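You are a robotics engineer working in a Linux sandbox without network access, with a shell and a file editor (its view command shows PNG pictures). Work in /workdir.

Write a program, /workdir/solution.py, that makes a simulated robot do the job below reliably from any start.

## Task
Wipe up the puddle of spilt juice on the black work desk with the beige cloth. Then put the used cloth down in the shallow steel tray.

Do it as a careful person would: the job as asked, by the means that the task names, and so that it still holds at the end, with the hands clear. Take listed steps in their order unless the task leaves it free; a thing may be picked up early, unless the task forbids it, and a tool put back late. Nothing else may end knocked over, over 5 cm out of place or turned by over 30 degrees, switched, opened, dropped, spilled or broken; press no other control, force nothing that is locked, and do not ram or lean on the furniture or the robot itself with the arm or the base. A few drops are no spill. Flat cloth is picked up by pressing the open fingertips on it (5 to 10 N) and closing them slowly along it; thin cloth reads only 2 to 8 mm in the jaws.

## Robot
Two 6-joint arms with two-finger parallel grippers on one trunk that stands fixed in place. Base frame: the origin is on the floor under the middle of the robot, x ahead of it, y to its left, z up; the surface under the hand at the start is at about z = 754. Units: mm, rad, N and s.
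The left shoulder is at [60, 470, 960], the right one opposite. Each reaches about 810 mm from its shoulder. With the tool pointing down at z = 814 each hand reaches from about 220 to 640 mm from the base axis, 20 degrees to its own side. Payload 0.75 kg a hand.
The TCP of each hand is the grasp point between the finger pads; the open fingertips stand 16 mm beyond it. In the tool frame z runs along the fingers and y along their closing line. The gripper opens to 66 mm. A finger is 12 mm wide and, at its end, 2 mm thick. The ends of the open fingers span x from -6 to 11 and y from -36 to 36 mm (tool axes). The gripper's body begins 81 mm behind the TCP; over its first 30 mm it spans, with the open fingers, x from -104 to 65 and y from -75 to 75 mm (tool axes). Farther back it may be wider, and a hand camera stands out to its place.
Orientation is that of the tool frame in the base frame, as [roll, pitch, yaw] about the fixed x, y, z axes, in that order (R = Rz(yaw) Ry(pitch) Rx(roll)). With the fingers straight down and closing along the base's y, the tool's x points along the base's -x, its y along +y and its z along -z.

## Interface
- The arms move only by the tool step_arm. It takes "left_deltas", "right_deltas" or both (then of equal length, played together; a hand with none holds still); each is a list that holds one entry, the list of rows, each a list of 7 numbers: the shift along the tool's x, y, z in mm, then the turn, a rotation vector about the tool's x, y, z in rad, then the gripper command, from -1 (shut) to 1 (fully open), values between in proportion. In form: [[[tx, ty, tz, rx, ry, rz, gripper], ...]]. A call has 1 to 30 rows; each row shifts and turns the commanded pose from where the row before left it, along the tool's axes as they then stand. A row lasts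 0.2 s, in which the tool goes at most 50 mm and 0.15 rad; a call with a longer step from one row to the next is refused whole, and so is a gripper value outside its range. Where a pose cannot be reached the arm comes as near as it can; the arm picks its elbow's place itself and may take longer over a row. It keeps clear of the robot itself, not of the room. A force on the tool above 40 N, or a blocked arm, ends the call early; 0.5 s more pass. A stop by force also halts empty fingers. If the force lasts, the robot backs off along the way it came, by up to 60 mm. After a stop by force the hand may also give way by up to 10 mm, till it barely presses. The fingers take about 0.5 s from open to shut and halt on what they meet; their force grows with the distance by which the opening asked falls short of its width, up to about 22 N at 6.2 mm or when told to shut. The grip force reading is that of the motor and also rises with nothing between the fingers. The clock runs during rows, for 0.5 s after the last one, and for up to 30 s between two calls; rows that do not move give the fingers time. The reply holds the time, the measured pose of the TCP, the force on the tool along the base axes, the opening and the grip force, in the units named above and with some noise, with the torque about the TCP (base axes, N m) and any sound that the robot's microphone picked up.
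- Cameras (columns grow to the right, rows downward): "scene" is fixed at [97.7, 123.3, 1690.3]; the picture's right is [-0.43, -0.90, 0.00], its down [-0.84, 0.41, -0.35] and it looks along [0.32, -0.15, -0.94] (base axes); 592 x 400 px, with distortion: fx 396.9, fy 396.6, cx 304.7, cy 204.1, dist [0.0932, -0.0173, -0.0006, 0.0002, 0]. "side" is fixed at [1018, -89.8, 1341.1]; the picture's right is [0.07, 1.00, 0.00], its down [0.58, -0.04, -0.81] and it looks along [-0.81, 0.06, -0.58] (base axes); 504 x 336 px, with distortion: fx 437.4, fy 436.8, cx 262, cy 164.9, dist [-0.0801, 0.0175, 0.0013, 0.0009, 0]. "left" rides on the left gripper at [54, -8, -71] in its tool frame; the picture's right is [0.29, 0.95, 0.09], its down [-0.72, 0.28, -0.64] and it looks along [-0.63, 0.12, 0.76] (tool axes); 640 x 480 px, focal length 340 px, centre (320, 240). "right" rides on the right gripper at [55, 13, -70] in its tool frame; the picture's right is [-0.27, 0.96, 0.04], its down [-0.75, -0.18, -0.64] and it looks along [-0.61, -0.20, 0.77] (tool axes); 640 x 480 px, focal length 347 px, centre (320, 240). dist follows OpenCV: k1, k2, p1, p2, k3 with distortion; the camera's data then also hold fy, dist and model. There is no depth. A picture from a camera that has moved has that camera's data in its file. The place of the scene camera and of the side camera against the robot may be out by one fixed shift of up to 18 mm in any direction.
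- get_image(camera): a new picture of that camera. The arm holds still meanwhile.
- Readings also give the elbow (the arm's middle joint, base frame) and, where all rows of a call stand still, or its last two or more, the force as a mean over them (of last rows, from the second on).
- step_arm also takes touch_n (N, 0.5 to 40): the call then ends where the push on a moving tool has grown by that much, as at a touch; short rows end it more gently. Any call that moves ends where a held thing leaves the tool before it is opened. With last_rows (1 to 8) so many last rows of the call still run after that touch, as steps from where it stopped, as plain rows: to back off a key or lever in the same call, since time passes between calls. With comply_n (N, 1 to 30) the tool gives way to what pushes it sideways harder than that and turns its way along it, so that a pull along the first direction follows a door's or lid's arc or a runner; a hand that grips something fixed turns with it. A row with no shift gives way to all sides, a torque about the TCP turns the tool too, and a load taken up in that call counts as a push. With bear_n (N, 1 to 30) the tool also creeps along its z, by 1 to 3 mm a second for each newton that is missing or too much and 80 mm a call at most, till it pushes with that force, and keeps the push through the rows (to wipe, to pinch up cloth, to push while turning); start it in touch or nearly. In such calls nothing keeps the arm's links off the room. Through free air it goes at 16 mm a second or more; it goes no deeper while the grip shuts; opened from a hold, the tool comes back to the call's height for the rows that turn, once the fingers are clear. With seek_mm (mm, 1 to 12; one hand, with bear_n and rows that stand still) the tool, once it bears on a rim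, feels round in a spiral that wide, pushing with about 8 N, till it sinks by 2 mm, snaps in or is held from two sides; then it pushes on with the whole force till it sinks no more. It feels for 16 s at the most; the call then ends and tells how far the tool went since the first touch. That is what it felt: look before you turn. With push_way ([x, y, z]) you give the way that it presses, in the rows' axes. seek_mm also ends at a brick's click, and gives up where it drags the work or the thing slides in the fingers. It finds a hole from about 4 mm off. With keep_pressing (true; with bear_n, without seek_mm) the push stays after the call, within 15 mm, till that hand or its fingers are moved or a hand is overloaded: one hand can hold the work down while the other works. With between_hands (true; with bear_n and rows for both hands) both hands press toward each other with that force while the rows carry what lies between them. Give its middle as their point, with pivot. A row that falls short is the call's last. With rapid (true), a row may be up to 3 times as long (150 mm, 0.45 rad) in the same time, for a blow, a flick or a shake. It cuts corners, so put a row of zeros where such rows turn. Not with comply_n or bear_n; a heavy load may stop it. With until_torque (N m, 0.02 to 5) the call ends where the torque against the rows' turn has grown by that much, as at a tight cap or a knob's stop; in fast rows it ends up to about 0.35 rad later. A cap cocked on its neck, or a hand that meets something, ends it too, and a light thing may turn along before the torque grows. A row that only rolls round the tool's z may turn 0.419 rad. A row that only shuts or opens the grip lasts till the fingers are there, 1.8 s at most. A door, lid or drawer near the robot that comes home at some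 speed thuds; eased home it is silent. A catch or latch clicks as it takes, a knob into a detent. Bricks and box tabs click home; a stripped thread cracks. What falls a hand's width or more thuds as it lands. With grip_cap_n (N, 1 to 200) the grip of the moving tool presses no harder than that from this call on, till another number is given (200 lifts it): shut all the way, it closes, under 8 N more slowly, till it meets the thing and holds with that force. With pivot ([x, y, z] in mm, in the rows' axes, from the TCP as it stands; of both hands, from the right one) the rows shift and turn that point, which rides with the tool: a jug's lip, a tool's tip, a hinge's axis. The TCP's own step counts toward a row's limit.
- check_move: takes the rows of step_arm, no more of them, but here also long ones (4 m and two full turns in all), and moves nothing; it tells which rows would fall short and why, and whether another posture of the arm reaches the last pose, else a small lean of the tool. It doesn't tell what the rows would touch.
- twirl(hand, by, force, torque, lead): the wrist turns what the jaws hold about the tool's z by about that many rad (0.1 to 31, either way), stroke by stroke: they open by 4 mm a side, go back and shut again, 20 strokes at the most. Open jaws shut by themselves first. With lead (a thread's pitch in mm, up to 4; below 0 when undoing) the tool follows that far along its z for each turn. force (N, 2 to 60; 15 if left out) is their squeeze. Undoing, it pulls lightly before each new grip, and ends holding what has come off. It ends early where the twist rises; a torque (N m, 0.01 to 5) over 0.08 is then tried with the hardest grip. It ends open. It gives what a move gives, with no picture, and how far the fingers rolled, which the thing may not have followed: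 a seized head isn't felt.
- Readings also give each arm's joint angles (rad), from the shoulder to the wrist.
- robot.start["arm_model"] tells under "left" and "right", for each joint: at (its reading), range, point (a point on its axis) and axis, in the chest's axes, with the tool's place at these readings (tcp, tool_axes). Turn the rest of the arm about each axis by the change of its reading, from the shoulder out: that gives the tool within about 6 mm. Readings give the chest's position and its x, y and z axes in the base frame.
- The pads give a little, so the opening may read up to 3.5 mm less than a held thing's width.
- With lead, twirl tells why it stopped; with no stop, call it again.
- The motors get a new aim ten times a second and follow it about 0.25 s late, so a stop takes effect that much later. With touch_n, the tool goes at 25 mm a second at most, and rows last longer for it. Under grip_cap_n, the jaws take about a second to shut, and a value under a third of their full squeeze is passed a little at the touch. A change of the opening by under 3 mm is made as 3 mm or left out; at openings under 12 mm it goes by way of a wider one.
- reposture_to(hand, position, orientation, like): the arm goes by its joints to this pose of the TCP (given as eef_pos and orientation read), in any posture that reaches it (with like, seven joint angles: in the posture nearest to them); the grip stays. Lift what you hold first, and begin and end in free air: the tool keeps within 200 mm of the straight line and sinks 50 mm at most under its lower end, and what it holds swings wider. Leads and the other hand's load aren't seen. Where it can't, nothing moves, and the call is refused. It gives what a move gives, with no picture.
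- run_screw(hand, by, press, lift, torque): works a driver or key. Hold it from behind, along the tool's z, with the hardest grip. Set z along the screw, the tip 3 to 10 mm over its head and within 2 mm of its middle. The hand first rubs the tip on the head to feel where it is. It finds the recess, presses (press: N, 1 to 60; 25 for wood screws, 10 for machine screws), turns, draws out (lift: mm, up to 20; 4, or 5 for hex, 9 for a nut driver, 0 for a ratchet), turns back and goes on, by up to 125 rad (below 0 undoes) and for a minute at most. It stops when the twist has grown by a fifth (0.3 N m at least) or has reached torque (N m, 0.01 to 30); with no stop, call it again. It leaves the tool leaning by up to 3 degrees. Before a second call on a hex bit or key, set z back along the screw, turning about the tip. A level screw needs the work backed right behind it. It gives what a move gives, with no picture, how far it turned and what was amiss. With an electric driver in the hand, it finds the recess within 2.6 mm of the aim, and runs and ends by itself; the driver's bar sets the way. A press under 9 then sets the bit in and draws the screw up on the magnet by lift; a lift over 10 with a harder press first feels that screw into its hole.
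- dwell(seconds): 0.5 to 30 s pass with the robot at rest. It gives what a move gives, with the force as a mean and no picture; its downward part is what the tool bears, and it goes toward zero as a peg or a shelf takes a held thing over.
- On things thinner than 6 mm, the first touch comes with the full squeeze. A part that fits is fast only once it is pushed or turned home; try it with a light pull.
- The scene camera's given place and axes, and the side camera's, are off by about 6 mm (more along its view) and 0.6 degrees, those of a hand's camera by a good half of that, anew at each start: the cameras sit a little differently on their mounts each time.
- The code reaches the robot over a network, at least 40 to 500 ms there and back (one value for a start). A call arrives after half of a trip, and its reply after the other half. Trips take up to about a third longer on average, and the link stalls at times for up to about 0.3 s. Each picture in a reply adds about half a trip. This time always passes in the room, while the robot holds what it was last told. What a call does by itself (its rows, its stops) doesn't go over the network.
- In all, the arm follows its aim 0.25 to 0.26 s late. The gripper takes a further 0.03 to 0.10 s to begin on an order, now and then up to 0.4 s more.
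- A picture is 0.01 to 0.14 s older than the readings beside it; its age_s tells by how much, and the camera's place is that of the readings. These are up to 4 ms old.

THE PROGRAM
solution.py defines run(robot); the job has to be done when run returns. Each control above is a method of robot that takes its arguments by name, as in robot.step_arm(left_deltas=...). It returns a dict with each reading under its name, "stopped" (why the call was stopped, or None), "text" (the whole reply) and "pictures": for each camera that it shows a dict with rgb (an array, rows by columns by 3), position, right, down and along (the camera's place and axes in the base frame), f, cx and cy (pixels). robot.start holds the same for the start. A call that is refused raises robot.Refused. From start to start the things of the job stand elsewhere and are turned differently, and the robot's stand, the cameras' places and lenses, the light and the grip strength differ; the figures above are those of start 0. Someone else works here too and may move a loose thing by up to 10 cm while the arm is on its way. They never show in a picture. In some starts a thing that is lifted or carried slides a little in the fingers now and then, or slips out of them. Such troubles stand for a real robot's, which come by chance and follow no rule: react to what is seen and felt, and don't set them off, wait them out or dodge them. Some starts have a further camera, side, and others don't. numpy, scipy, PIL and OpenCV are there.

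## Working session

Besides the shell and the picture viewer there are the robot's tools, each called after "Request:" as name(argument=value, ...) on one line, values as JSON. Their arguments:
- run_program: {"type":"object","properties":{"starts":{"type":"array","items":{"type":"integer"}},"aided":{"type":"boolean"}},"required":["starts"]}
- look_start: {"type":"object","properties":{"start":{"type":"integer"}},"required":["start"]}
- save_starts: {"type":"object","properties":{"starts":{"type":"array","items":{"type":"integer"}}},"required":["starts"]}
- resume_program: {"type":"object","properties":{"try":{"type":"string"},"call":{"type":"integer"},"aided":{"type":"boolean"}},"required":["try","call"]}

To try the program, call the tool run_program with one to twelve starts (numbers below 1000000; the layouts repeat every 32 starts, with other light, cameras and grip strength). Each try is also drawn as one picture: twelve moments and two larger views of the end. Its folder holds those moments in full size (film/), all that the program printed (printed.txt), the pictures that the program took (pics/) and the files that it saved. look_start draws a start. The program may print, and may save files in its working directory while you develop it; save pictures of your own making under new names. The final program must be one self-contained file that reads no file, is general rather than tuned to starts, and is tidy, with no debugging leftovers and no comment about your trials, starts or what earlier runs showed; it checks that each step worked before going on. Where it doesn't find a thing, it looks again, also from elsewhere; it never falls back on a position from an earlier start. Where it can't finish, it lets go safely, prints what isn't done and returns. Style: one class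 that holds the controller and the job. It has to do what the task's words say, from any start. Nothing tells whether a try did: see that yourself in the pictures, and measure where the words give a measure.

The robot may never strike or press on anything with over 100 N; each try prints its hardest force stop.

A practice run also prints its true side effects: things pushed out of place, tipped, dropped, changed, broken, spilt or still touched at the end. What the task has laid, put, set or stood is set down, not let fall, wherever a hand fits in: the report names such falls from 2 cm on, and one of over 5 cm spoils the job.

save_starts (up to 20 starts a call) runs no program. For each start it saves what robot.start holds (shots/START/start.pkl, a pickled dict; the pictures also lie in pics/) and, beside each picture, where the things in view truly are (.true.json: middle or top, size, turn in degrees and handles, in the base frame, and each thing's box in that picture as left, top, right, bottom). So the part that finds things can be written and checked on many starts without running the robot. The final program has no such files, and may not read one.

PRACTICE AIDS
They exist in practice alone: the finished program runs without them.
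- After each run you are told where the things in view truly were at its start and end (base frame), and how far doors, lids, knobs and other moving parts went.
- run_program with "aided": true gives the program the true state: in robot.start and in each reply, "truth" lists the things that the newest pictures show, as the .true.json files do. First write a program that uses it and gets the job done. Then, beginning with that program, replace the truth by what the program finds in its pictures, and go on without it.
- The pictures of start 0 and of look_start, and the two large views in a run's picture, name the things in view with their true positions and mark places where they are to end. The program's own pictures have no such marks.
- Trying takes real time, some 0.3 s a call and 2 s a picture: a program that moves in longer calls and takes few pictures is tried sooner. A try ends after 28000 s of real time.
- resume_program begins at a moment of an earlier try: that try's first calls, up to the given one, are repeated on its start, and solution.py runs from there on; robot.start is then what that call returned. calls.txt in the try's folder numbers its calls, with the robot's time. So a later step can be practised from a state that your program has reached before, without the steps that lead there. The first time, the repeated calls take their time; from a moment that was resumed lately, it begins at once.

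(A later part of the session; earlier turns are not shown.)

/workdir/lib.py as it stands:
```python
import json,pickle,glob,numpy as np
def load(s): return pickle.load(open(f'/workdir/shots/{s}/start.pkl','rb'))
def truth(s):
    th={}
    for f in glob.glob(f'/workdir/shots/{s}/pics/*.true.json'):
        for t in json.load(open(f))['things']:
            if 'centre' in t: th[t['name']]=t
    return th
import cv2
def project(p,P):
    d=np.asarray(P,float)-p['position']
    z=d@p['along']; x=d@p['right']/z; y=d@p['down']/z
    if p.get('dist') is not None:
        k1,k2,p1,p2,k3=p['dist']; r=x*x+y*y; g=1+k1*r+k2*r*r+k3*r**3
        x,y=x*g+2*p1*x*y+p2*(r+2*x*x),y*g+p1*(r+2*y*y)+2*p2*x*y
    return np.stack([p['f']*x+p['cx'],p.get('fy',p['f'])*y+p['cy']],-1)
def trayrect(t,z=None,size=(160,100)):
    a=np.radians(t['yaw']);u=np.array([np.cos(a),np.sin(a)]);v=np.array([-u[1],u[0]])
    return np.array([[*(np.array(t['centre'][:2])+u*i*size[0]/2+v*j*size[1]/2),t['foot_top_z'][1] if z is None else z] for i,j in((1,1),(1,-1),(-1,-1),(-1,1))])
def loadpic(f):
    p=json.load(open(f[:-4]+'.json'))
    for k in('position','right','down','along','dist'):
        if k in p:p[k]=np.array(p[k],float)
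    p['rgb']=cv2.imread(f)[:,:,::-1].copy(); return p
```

Request:
run_program(starts=[200020,300021,400022,500023,600024,700027,800029,900030,77761,150033,271826,314159])

```text
start 200020: the program ran to its end; ended at 159 s after 90 calls; force stops 0; side effects: none; picture: runs/016_start200020/film.png
truly, at the start (base frame, mm): beige cloth middle [737.0, -251.0, 761.0], its own corners [[815.0, -163.0, 763.0], [809.0, -177.0, 766.0], [810.0, -202.0, 770.0], [811.0, -162.0, 760.0]], 26% lying open; steel tool tray top [341.0, 165.0, 759.0], turned 70.0 degrees; steel tool tray middle [341.0, 165.0, 764.0], turned 70.0 degrees; nail sticker sheet middle [682.0, -112.0, 756.0], its own corners [[663.0, -160.0, 756.0], [723.0, -143.0, 756.0], [700.0, -64.0, 756.0], [641.0, -82.0, 756.0]], 100% lying open
truly, at the end (base frame, mm): beige cloth middle [343.0, 162.0, 781.0], its own corners [[330.0, 213.0, 761.0], [325.0, 250.0, 761.0], [345.0, 253.0, 781.0], [339.0, 176.0, 761.0]], 16% lying open; steel tool tray top [341.0, 165.0, 759.0], turned 70.0 degrees; steel tool tray middle [341.0, 165.0, 764.0], turned 70.0 degrees
The juice is wiped up.
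The cloth lies in the tray.

start 300021: the program ran to its end; ended at 172 s after 95 calls; force stops 0; side effects: none; picture: runs/016_start300021/film.png
truly, at the start (base frame, mm): beige cloth middle [589.0, -144.0, 758.0], its own corners [[666.0, -54.0, 760.0], [660.0, -68.0, 763.0], [662.0, -93.0, 767.0], [662.0, -53.0, 757.0]], 26% lying open; steel tool tray top [246.0, 343.0, 756.0], turned 3.0 degrees; steel tool tray middle [246.0, 343.0, 761.0], turned 3.0 degrees; pink bead pouch middle [571.0, 289.0, 755.0]; silver stud pouch middle [585.0, 214.0, 755.0]; empty film wrapper middle [612.0, 159.0, 755.0], its own corners [[573.0, 168.0, 757.0], [576.0, 146.0, 752.0], [651.0, 148.0, 757.0], [650.0, 171.0, 753.0]], 87% lying open; practice tile middle [332.0, -784.0, 757.0], turned -76.0 degrees; clear box lid middle [606.0, 451.0, 759.0], turned -70.0 degrees; black bead pouch middle [613.0, 67.0, 759.0]; nail sticker sheet middle [532.0, -5.0, 753.0], its own corners [[514.0, -54.0, 752.0], [573.0, -36.0, 752.0], [549.0, 43.0, 752.0], [490.0, 25.0, 752.0]], 100% lying open; pearl bead pouch middle [652.0, 98.0, 755.0]
truly, at the end (base frame, mm): beige cloth middle [276.0, 341.0, 782.0], its own corners [[234.0, 335.0, 758.0], [259.0, 298.0, 761.0], [218.0, 288.0, 772.0], [240.0, 342.0, 764.0]], 16% lying open; steel tool tray top [246.0, 343.0, 756.0], turned 3.0 degrees; steel tool tray middle [246.0, 343.0, 761.0], turned 3.0 degrees; practice tile middle [342.0, 660.0, 757.0], turned 38.0 degrees; practice tile middle [332.0, -784.0, 757.0], turned -76.0 degrees; clear box lid middle [606.0, 451.0, 759.0], turned -70.0 degrees; practice tile middle [258.0, -797.0, 757.0], turned -89.0 degrees; pink bead pouch middle [571.0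, 289.0, 755.0]
The juice is wiped up.
The cloth lies in the tray.

start 400022: the program ran to its end; ended at 160 s after 95 calls; force stops 0; side effects: none; picture: runs/016_start400022/film.png
truly, at the start (base frame, mm): beige cloth middle [610.0, -198.0, 757.0], its own corners [[695.0, -115.0, 759.0], [688.0, -129.0, 762.0], [687.0, -154.0, 766.0], [691.0, -115.0, 755.0]], 26% lying open; steel tool tray top [398.0, 167.0, 754.0], turned 11.0 degrees; steel tool tray middle [398.0, 167.0, 760.0], turned 11.0 degrees; nail sticker sheet middle [566.0, -55.0, 752.0], its own corners [[544.0, -101.0, 751.0], [605.0, -89.0, 751.0], [588.0, -8.0, 751.0], [527.0, -21.0, 751.0]], 100% lying open; silver stud pouch middle [639.0, 159.0, 754.0]; pink bead pouch middle [632.0, 234.0, 754.0]; empty film wrapper middle [661.0, 101.0, 753.0], its own corners [[623.0, 114.0, 756.0], [624.0, 92.0, 751.0], [698.0, 87.0, 756.0], [700.0, 110.0, 752.0]], 87% lying open; black bead pouch middle [654.0, 10.0, 758.0]; pearl bead pouch middle [695.0, 37.0, 754.0]; gold stud pouch middle [687.0, -79.0, 755.0]
truly, at the end (base frame, mm): beige cloth middle [409.0, 168.0, 784.0], its own corners [[366.0, 127.0, 758.0], [384.0, 122.0, 778.0], [334.0, 122.0, 776.0], [367.0, 133.0, 757.0]], 13% lying open; steel tool tray top [398.0, 167.0, 754.0], turned 11.0 degrees; practice tile middle [515.0, 631.0, 756.0], turned -46.0 degrees; steel tool tray middle [398.0, 167.0, 760.0], turned 11.0 degrees; practice tile middle [295.0, -812.0, 756.0], turned -81.0 degrees; practice tile middle [220.0, -818.0, 756.0], turned -94.0 degrees
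The juice is wiped up.
The cloth lies in the tray.

start 500023: the program ran to its end; ended at 150 s after 94 calls; force stops 0; side effects: none; picture: runs/016_start500023/film.png
truly, at the start (base frame, mm): beige cloth middle [608.0, -195.0, 748.0], its own corners [[689.0, -108.0, 750.0], [683.0, -122.0, 753.0], [683.0, -147.0, 757.0], [685.0, -108.0, 746.0]], 26% lying open; steel tool tray top [457.0, 284.0, 745.0], turned -42.0 degrees; steel tool tray middle [457.0, 284.0, 751.0], turned -42.0 degrees; silver stud pouch middle [621.0, 163.0, 745.0]; pink bead pouch middle [610.0, 238.0, 745.0]; empty film wrapper middle [645.0, 106.0, 744.0], its own corners [[607.0, 117.0, 747.0], [608.0, 96.0, 742.0], [683.0, 94.0, 747.0], [683.0, 117.0, 743.0]], 87% lying open; nail sticker sheet middle [557.0, -54.0, 743.0], its own corners [[537.0, -101.0, 742.0], [597.0, -86.0, 742.0], [577.0, -6.0, 742.0], [517.0, -22.0, 742.0]], 100% lying open; black bead pouch middle [642.0, 15.0, 749.0]; pearl bead pouch middle [682.0, 44.0, 745.0]; gold stud pouch middle [679.0, -72.0, 746.0]; clear box lid middle [648.0, 426.0, 748.0], turned -98.0 degrees
truly, at the end (base frame, mm): beige cloth middle [454.0, 282.0, 770.0], its own corners [[411.0, 302.0, 752.0], [400.0, 283.0, 757.0], [364.0, 288.0, 767.0], [431.0, 320.0, 757.0]], 15% lying open; steel tool tray top [457.0, 284.0, 745.0], turned -42.0 degrees; practice tile middle [393.0, 654.0, 747.0], turned 4.0 degrees; steel tool tray middle [457.0, 284.0, 751.0], turned -42.0 degrees
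The juice is wiped up.
The cloth lies in the tray.

start 600024: the program ran to its end; ended at 122 s after 72 calls; force stops 0; side effects: none; picture: runs/016_start600024/film.png
truly, at the start (base frame, mm): beige cloth middle [645.0, -215.0, 755.0], its own corners [[730.0, -131.0, 757.0], [723.0, -146.0, 760.0], [722.0, -170.0, 764.0], [726.0, -131.0, 754.0]], 26% lying open; steel tool tray top [308.0, 114.0, 753.0], turned -87.0 degrees; steel tool tray middle [308.0, 114.0, 758.0], turned -87.0 degrees; silver stud pouch middle [671.0, 142.0, 752.0]; pink bead pouch middle [664.0, 217.0, 752.0]; nail sticker sheet middle [600.0, -72.0, 750.0], its own corners [[578.0, -119.0, 749.0], [639.0, -106.0, 749.0], [621.0, -26.0, 749.0], [561.0, -39.0, 749.0]], 100% lying open; empty film wrapper middle [694.0, 84.0, 752.0], its own corners [[656.0, 97.0, 754.0], [656.0, 75.0, 749.0], [731.0, 71.0, 754.0], [732.0, 94.0, 750.0]], 87% lying open; black bead pouch middle [687.0, -7.0, 756.0]; pearl bead pouch middle [728.0, 21.0, 752.0]; gold stud pouch middle [721.0, -95.0, 753.0]
truly, at the end (base frame, mm): beige cloth middle [306.0, 122.0, 777.0], its own corners [[273.0, 165.0, 755.0], [263.0, 147.0, 771.0], [257.0, 190.0, 774.0], [302.0, 160.0, 758.0]], 16% lying open; steel tool tray top [308.0, 114.0, 753.0], turned -87.0 degrees; practice tile middle [587.0, 647.0, 754.0], turned 9.0 degrees; practice tile middle [387.0, -819.0, 754.0], turned -82.0 degrees
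The juice is wiped up.
The cloth lies in the tray.

start 700027: the program ran to its end; ended at 153 s after 93 calls; force stops 0; side effects: none; picture: runs/016_start700027/film.png
truly, at the start (base frame, mm): beige cloth middle [650.0, -196.0, 757.0], its own corners [[732.0, -110.0, 759.0], [726.0, -124.0, 762.0], [726.0, -149.0, 766.0], [729.0, -110.0, 755.0]], 26% lying open; steel tool tray top [287.0, 288.0, 754.0], turned 21.0 degrees; steel tool tray middle [287.0, 288.0, 760.0], turned 21.0 degrees; nail sticker sheet middle [601.0, -54.0, 752.0], its own corners [[581.0, -102.0, 751.0], [641.0, -87.0, 751.0], [621.0, -7.0, 751.0], [561.0, -22.0, 751.0]], 100% lying open; gold stud pouch middle [723.0, -74.0, 755.0]; black bead pouch middle [687.0, 13.0, 758.0]; silver stud pouch middle [667.0, 162.0, 754.0]
truly, at the end (base frame, mm): beige cloth middle [291.0, 288.0, 779.0], its own corners [[242.0, 248.0, 758.0], [274.0, 211.0, 769.0], [239.0, 225.0, 786.0], [285.0, 251.0, 759.0]], 16% lying open; steel tool tray top [287.0, 288.0, 754.0], turned 21.0 degrees; steel tool tray middle [287.0, 288.0, 760.0], turned 21.0 degrees; practice tile middle [461.0, 627.0, 756.0], turned 36.0 degrees; sixty second key middle [510.0, 761.0, 841.0], slid to -0.0 (shut 0.0, open 2.0); practice tile middle [359.0, -821.0, 756.0], turned -79.0 degrees; practice tile middle [284.0, -830.0, 756.0], turned -92.0 degrees
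truly, parts that move: sixty second key slides from 0 (shut) to 2 (open) mm: -0 at the start, -0 to -0 on the way, -0 at the end
The juice is wiped up.
The cloth lies in the tray.

start 800029: the program ran to its end; ended at 183 s after 95 calls; force stops 0; side effects: none; picture: runs/016_start800029/film.png
truly, at the start (base frame, mm): beige cloth middle [578.0, -258.0, 754.0], its own corners [[672.0, -185.0, 757.0], [663.0, -198.0, 760.0], [660.0, -223.0, 763.0], [668.0, -184.0, 753.0]], 26% lying open; steel tool tray top [450.0, 150.0, 752.0], turned -40.0 degrees; steel tool tray middle [450.0, 150.0, 758.0], turned -40.0 degrees; silver stud pouch middle [646.0, 94.0, 752.0]; nail sticker sheet middle [550.0, -111.0, 749.0], its own corners [[523.0, -155.0, 749.0], [585.0, -149.0, 749.0], [577.0, -67.0, 749.0], [515.0, -73.0, 749.0]], 100% lying open; pink bead pouch middle [648.0, 169.0, 752.0]; empty film wrapper middle [662.0, 34.0, 751.0], its own corners [[625.0, 50.0, 753.0], [623.0, 29.0, 749.0], [697.0, 16.0, 754.0], [701.0, 38.0, 749.0]], 87% lying open; black bead pouch middle [644.0, -57.0, 756.0]; pearl bead pouch middle [689.0, -34.0, 752.0]; gold stud pouch middle [668.0, -148.0, 752.0]; clear box lid middle [707.0, 352.0, 755.0], turned -122.0 degrees
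truly, at the end (base frame, mm): beige cloth middle [461.0, 150.0, 776.0], its own corners [[377.0, 180.0, 758.0], [373.0, 156.0, 761.0], [381.0, 190.0, 781.0], [419.0, 172.0, 754.0]], 17% lying open; steel tool tray top [450.0, 150.0, 752.0], turned -40.0 degrees; practice tile middle [536.0, 595.0, 754.0], turned -66.0 degrees; steel tool tray middle [450.0, 150.0, 758.0], turned -40.0 degrees
The juice is wiped up.
The cloth lies in the tray.

start 900030: the program ran to its end; ended at 164 s after 99 calls; force stops 0; side effects: none; picture: runs/016_start900030/film.png
truly, at the start (base frame, mm): beige cloth middle [568.0, -224.0, 762.0], its own corners [[657.0, -146.0, 765.0], [649.0, -159.0, 767.0], [647.0, -184.0, 771.0], [653.0, -145.0, 761.0]], 26% lying open; steel tool tray top [345.0, 122.0, 760.0], turned -128.0 degrees; steel tool tray middle [345.0, 122.0, 765.0], turned -128.0 degrees; silver stud pouch middle [615.0, 131.0, 760.0]; pink bead pouch middle [612.0, 207.0, 760.0]; empty film wrapper middle [634.0, 72.0, 759.0], its own corners [[597.0, 87.0, 761.0], [596.0, 65.0, 757.0], [670.0, 57.0, 761.0], [673.0, 79.0, 757.0]], 87% lying open; nail sticker sheet middle [531.0, -79.0, 757.0], its own corners [[507.0, -124.0, 757.0], [568.0, -114.0, 757.0], [555.0, -34.0, 757.0], [494.0, -43.0, 757.0]], 100% lying open; black bead pouch middle [622.0, -19.0, 763.0]; pearl bead pouch middle [665.0, 7.0, 760.0]; gold stud pouch middle [651.0, -109.0, 760.0]; clear box lid middle [679.0, 369.0, 763.0], turned -92.0 degrees
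truly, at the end (base frame, mm): beige cloth middle [344.0, 119.0, 787.0], its own corners [[379.0, 200.0, 779.0], [349.0, 200.0, 773.0], [362.0, 202.0, 790.0], [371.0, 162.0, 765.0]], 14% lying open; steel tool tray top [345.0, 122.0, 760.0], turned -128.0 degrees; practice tile middle [477.0, 595.0, 761.0], turned 49.0 degrees; steel tool tray middle [345.0, 122.0, 765.0], turned -128.0 degrees
The juice is wiped up.
The cloth lies in the tray.

start 77761: the program ran to its end; ended at 139 s after 71 calls; force stops 0; side effects: none; picture: runs/016_start77761/film.png
truly, at the start (base frame, mm): beige cloth middle [558.0, -273.0, 762.0], its own corners [[648.0, -196.0, 764.0], [641.0, -210.0, 767.0], [638.0, -235.0, 771.0], [645.0, -195.0, 761.0]], 26% lying open; steel tool tray top [262.0, -15.0, 760.0], turned 87.0 degrees; steel tool tray middle [262.0, -15.0, 765.0], turned 87.0 degrees; nail sticker sheet middle [523.0, -128.0, 757.0], its own corners [[499.0, -172.0, 756.0], [560.0, -164.0, 756.0], [548.0, -83.0, 756.0], [487.0, -91.0, 756.0]], 100% lying open; gold stud pouch middle [643.0, -159.0, 760.0]; black bead pouch middle [615.0, -69.0, 763.0]; silver stud pouch middle [611.0, 81.0, 759.0]; empty film wrapper middle [629.0, 22.0, 759.0], its own corners [[592.0, 37.0, 761.0], [591.0, 15.0, 756.0], [665.0, 6.0, 761.0], [668.0, 28.0, 757.0]], 87% lying open
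truly, at the end (base frame, mm): beige cloth middle [264.0, -22.0, 785.0], its own corners [[229.0, 47.0, 764.0], [227.0, 18.0, 762.0], [230.0, 41.0, 782.0], [253.0, 14.0, 763.0]], 15% lying open; steel tool tray top [262.0, -15.0, 760.0], turned 87.0 degrees; practice tile middle [518.0, 572.0, 761.0], turned -9.0 degrees
The juice is wiped up.
The cloth lies in the tray.

start 150033: the program ran to its end; ended at 127 s after 73 calls; force stops 0; side effects: none; picture: runs/016_start150033/film.png
truly, at the start (base frame, mm): beige cloth middle [628.0, -205.0, 746.0], its own corners [[714.0, -123.0, 748.0], [707.0, -137.0, 751.0], [706.0, -162.0, 755.0], [711.0, -122.0, 745.0]], 26% lying open; steel tool tray top [370.0, 100.0, 744.0], turned 140.0 degrees; steel tool tray middle [370.0, 100.0, 749.0], turned 140.0 degrees; nail sticker sheet middle [586.0, -61.0, 741.0], its own corners [[563.0, -108.0, 741.0], [624.0, -95.0, 741.0], [608.0, -15.0, 741.0], [547.0, -27.0, 741.0]], 100% lying open; silver stud pouch middle [661.0, 152.0, 743.0]; black bead pouch middle [674.0, 2.0, 747.0]; empty film wrapper middle [682.0, 94.0, 743.0], its own corners [[645.0, 107.0, 745.0], [645.0, 85.0, 741.0], [719.0, 80.0, 745.0], [721.0, 102.0, 741.0]], 87% lying open; pink bead pouch middle [655.0, 227.0, 744.0]; pearl bead pouch middle [716.0, 29.0, 743.0]; gold stud pouch middle [706.0, -86.0, 744.0]
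truly, at the end (base frame, mm): beige cloth middle [367.0, 98.0, 769.0], its own corners [[317.0, 104.0, 754.0], [305.0, 117.0, 750.0], [283.0, 92.0, 766.0], [340.0, 132.0, 746.0]], 15% lying open; steel tool tray top [370.0, 100.0, 744.0], turned 140.0 degrees; practice tile middle [233.0, -821.0, 745.0], turned -95.0 degrees
The juice is wiped up.
The cloth lies in the tray.

start 271826: the program ran to its end; ended at 166 s after 93 calls; force stops 0; side effects: none; picture: runs/016_start271826/film.png
truly, at the start (base frame, mm): beige cloth middle [587.0, -181.0, 757.0], its own corners [[676.0, -102.0, 759.0], [668.0, -116.0, 762.0], [666.0, -141.0, 766.0], [672.0, -101.0, 755.0]], 26% lying open; steel tool tray top [291.0, 215.0, 754.0], turned -57.0 degrees; steel tool tray middle [291.0, 215.0, 760.0], turned -57.0 degrees; nail sticker sheet middle [550.0, -36.0, 752.0], its own corners [[525.0, -81.0, 751.0], [587.0, -71.0, 751.0], [574.0, 10.0, 751.0], [512.0, 0.0, 751.0]], 100% lying open; silver stud pouch middle [633.0, 175.0, 754.0]; black bead pouch middle [640.0, 25.0, 758.0]; empty film wrapper middle [652.0, 115.0, 753.0], its own corners [[615.0, 130.0, 756.0], [614.0, 108.0, 751.0], [688.0, 100.0, 756.0], [691.0, 122.0, 752.0]], 87% lying open; pink bead pouch middle [629.0, 250.0, 754.0]; gold stud pouch middle [669.0, -65.0, 755.0]
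truly, at the end (base frame, mm): beige cloth middle [288.0, 212.0, 782.0], its own corners [[242.0, 267.0, 757.0], [221.0, 241.0, 757.0], [222.0, 260.0, 787.0], [252.0, 239.0, 765.0]], 14% lying open; steel tool tray top [291.0, 215.0, 754.0], turned -57.0 degrees; practice tile middle [472.0, 620.0, 756.0], turned -31.0 degrees; steel tool tray middle [291.0, 215.0, 760.0], turned -57.0 degrees; practice tile middle [244.0, -780.0, 756.0], turned -84.0 degrees
The juice is wiped up.
The cloth lies in the tray.

start 314159: the program ran to its end; ended at 170 s after 95 calls; force stops 0; side effects: none; picture: runs/016_start314159/film.png
truly, at the start (base frame, mm): beige cloth middle [609.0, -229.0, 749.0], its own corners [[698.0, -151.0, 751.0], [691.0, -165.0, 754.0], [689.0, -190.0, 758.0], [695.0, -150.0, 748.0]], 26% lying open; steel tool tray top [468.0, 216.0, 747.0], turned 93.0 degrees; nail sticker sheet middle [573.0, -84.0, 744.0], its own corners [[549.0, -129.0, 743.0], [610.0, -119.0, 743.0], [598.0, -38.0, 743.0], [536.0, -48.0, 743.0]], 100% lying open; steel tool tray middle [468.0, 216.0, 752.0], turned 93.0 degrees; gold stud pouch middle [693.0, -114.0, 747.0]; black bead pouch middle [664.0, -24.0, 750.0]; pearl bead pouch middle [707.0, 1.0, 746.0]; silver stud pouch middle [659.0, 126.0, 746.0]; pink bead pouch middle [656.0, 201.0, 746.0]; empty film wrapper middle [677.0, 67.0, 746.0], its own corners [[640.0, 82.0, 748.0], [639.0, 60.0, 743.0], [713.0, 51.0, 748.0], [716.0, 73.0, 744.0]], 87% lying open
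truly, at the end (base frame, mm): beige cloth middle [468.0, 208.0, 776.0], its own corners [[439.0, 264.0, 749.0], [415.0, 238.0, 768.0], [425.0, 276.0, 763.0], [453.0, 254.0, 749.0]], 13% lying open; steel tool tray top [468.0, 216.0, 747.0], turned 93.0 degrees; steel tool tray middle [468.0, 216.0, 752.0], turned 93.0 degrees; practice tile middle [583.0, 603.0, 748.0], turned -29.0 degrees; practice tile middle [260.0, -824.0, 748.0], turned -84.0 degrees
The juice is wiped up.
The cloth lies in the tray.
```

```bash
cd /workdir && python3 verify.py $(ls runs | grep ^016) | cut -c1-220 | head -40
```

```text
016_start150033 puddle [412. -98.] tint before 0.776 after -0.006
016_start200020 puddle [ 517. -174.] tint before 0.729 after -0.002
016_start271826 puddle [380. -82.] tint before 0.809 after -0.003
016_start300021 puddle [368. -62.] tint before 0.844 after -0.011
016_start314159 puddle [ 407. -135.] tint before 0.819 after -0.005
016_start400022 puddle [ 392. -103.] tint before 1.011 after -0.001
016_start500023 puddle [ 395. -106.] tint before 1.111 after 0.003
016_start600024 puddle [ 422. -134.] tint before 0.741 after -0.003
016_start700027 puddle [ 436. -124.] tint before 1.105 after -0.011
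016_start77761 puddle [ 359. -160.] tint before 0.775 after -0.008
016_start800029 puddle [ 379. -139.] tint before 0.704 after -0.001
016_start900030 puddle [ 368. -117.] tint before 0.675 after -0.005
```

View /workdir/view/b.png

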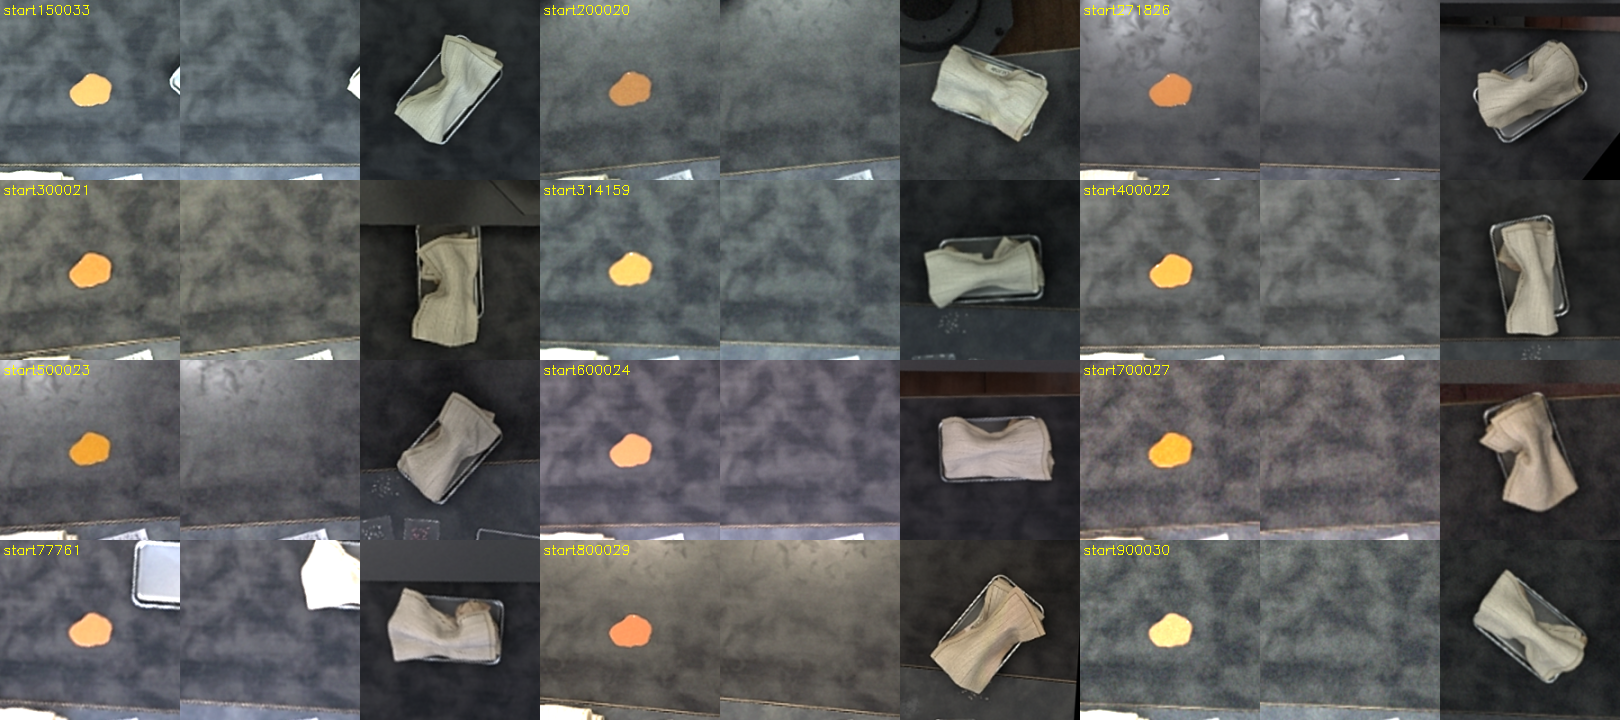

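View /workdir/runs/016_start300021/film.png

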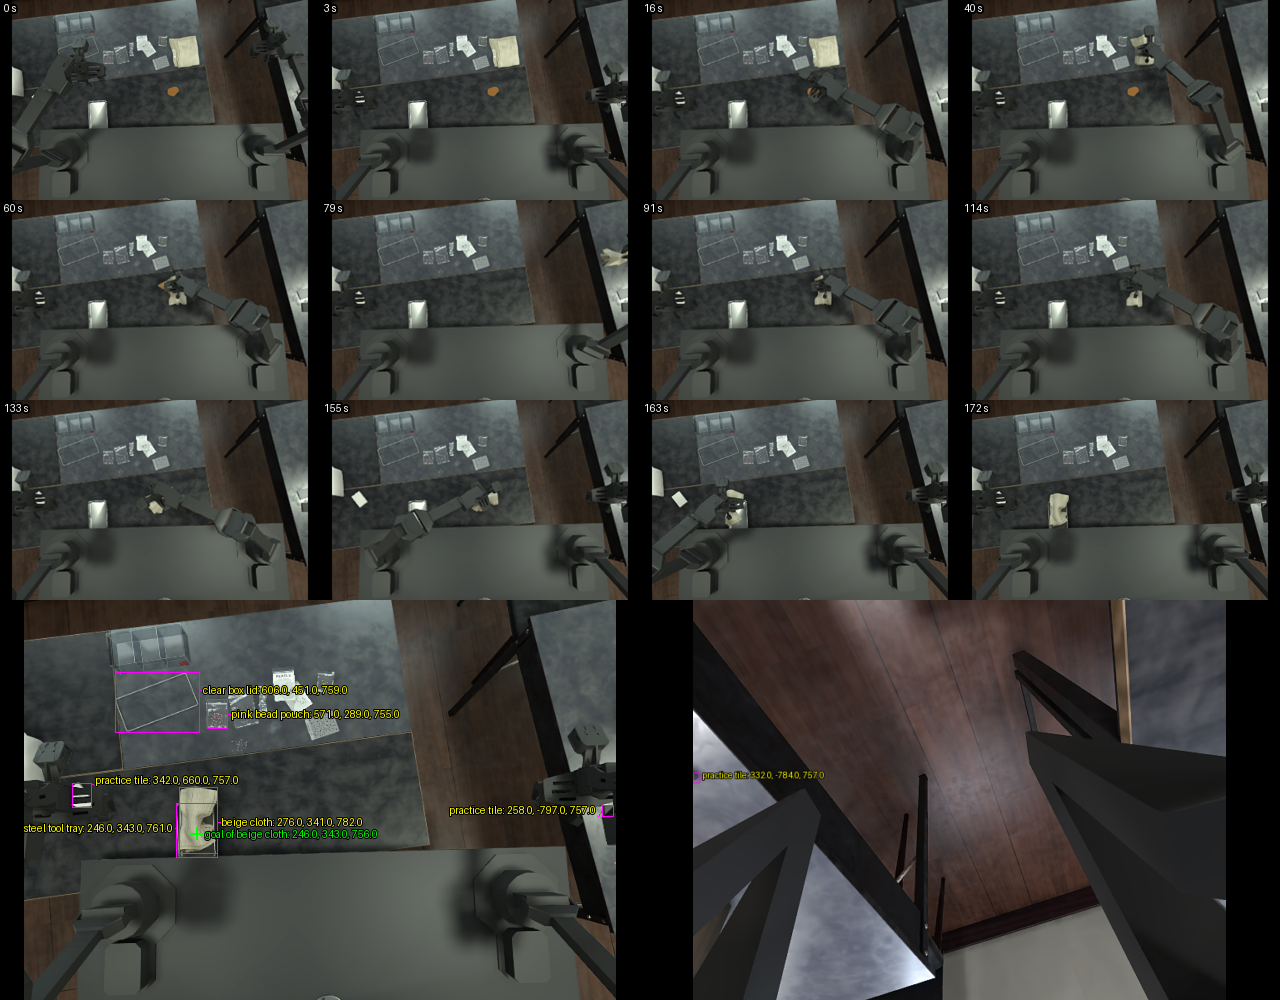

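```bash
cd /workdir && for d in runs/01[456]_*; do cmp -s $d/solution.py solution.py || echo "differs $d"; done; echo "tries: $(ls -d runs/01[456]_* | wc -l)"; echo "without side camera: $(for d in runs/01[456]_*; do [ -f $d/pics/000_side.png ] || echo $d; done | wc -l)"; cat runs/01[456]_*/printed.txt | sort | uniq -c; python3 -c "
import os
L={int(d.split('start')[1])%32 for d in os.listdir('runs') if d[:3] in('014','015','016')}
print(len(L),'layouts; missing',sorted(set(range(32))-L))"; grep -nE "open\(|imwrite|imread|pickle|truth|np\.load|np\.save|TODO|debug" solution.py | head; grep -nE "^(class|import|from|def run)" solution.py; python3 -m py_compile solution.py && echo compiles
```

```text
tries: 36
without side camera: 0
     36 The cloth lies in the tray.
     36 The juice is wiped up.
32 layouts; missing []
9:import itertools
11:import cv2
12:import numpy as np
13:from scipy import ndimage
14:from scipy.optimize import least_squares
15:from scipy.spatial.transform import Rotation
655:class SpillWiper:
1090:def run(robot):
compiles
```

```bash
cd /workdir && grep -n "['\"]side['\"]" solution.py | cut -c1-200; echo "side pictures taken after the start: $(ls runs/01[456]_*/pics/*_side.png | grep -v 000_side | wc -l)"
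```

```text
661:        self.fixed_cameras = ["scene"] + ["side"] * ("side" in robot.start["pictures"])
side pictures taken after the start: 0
```

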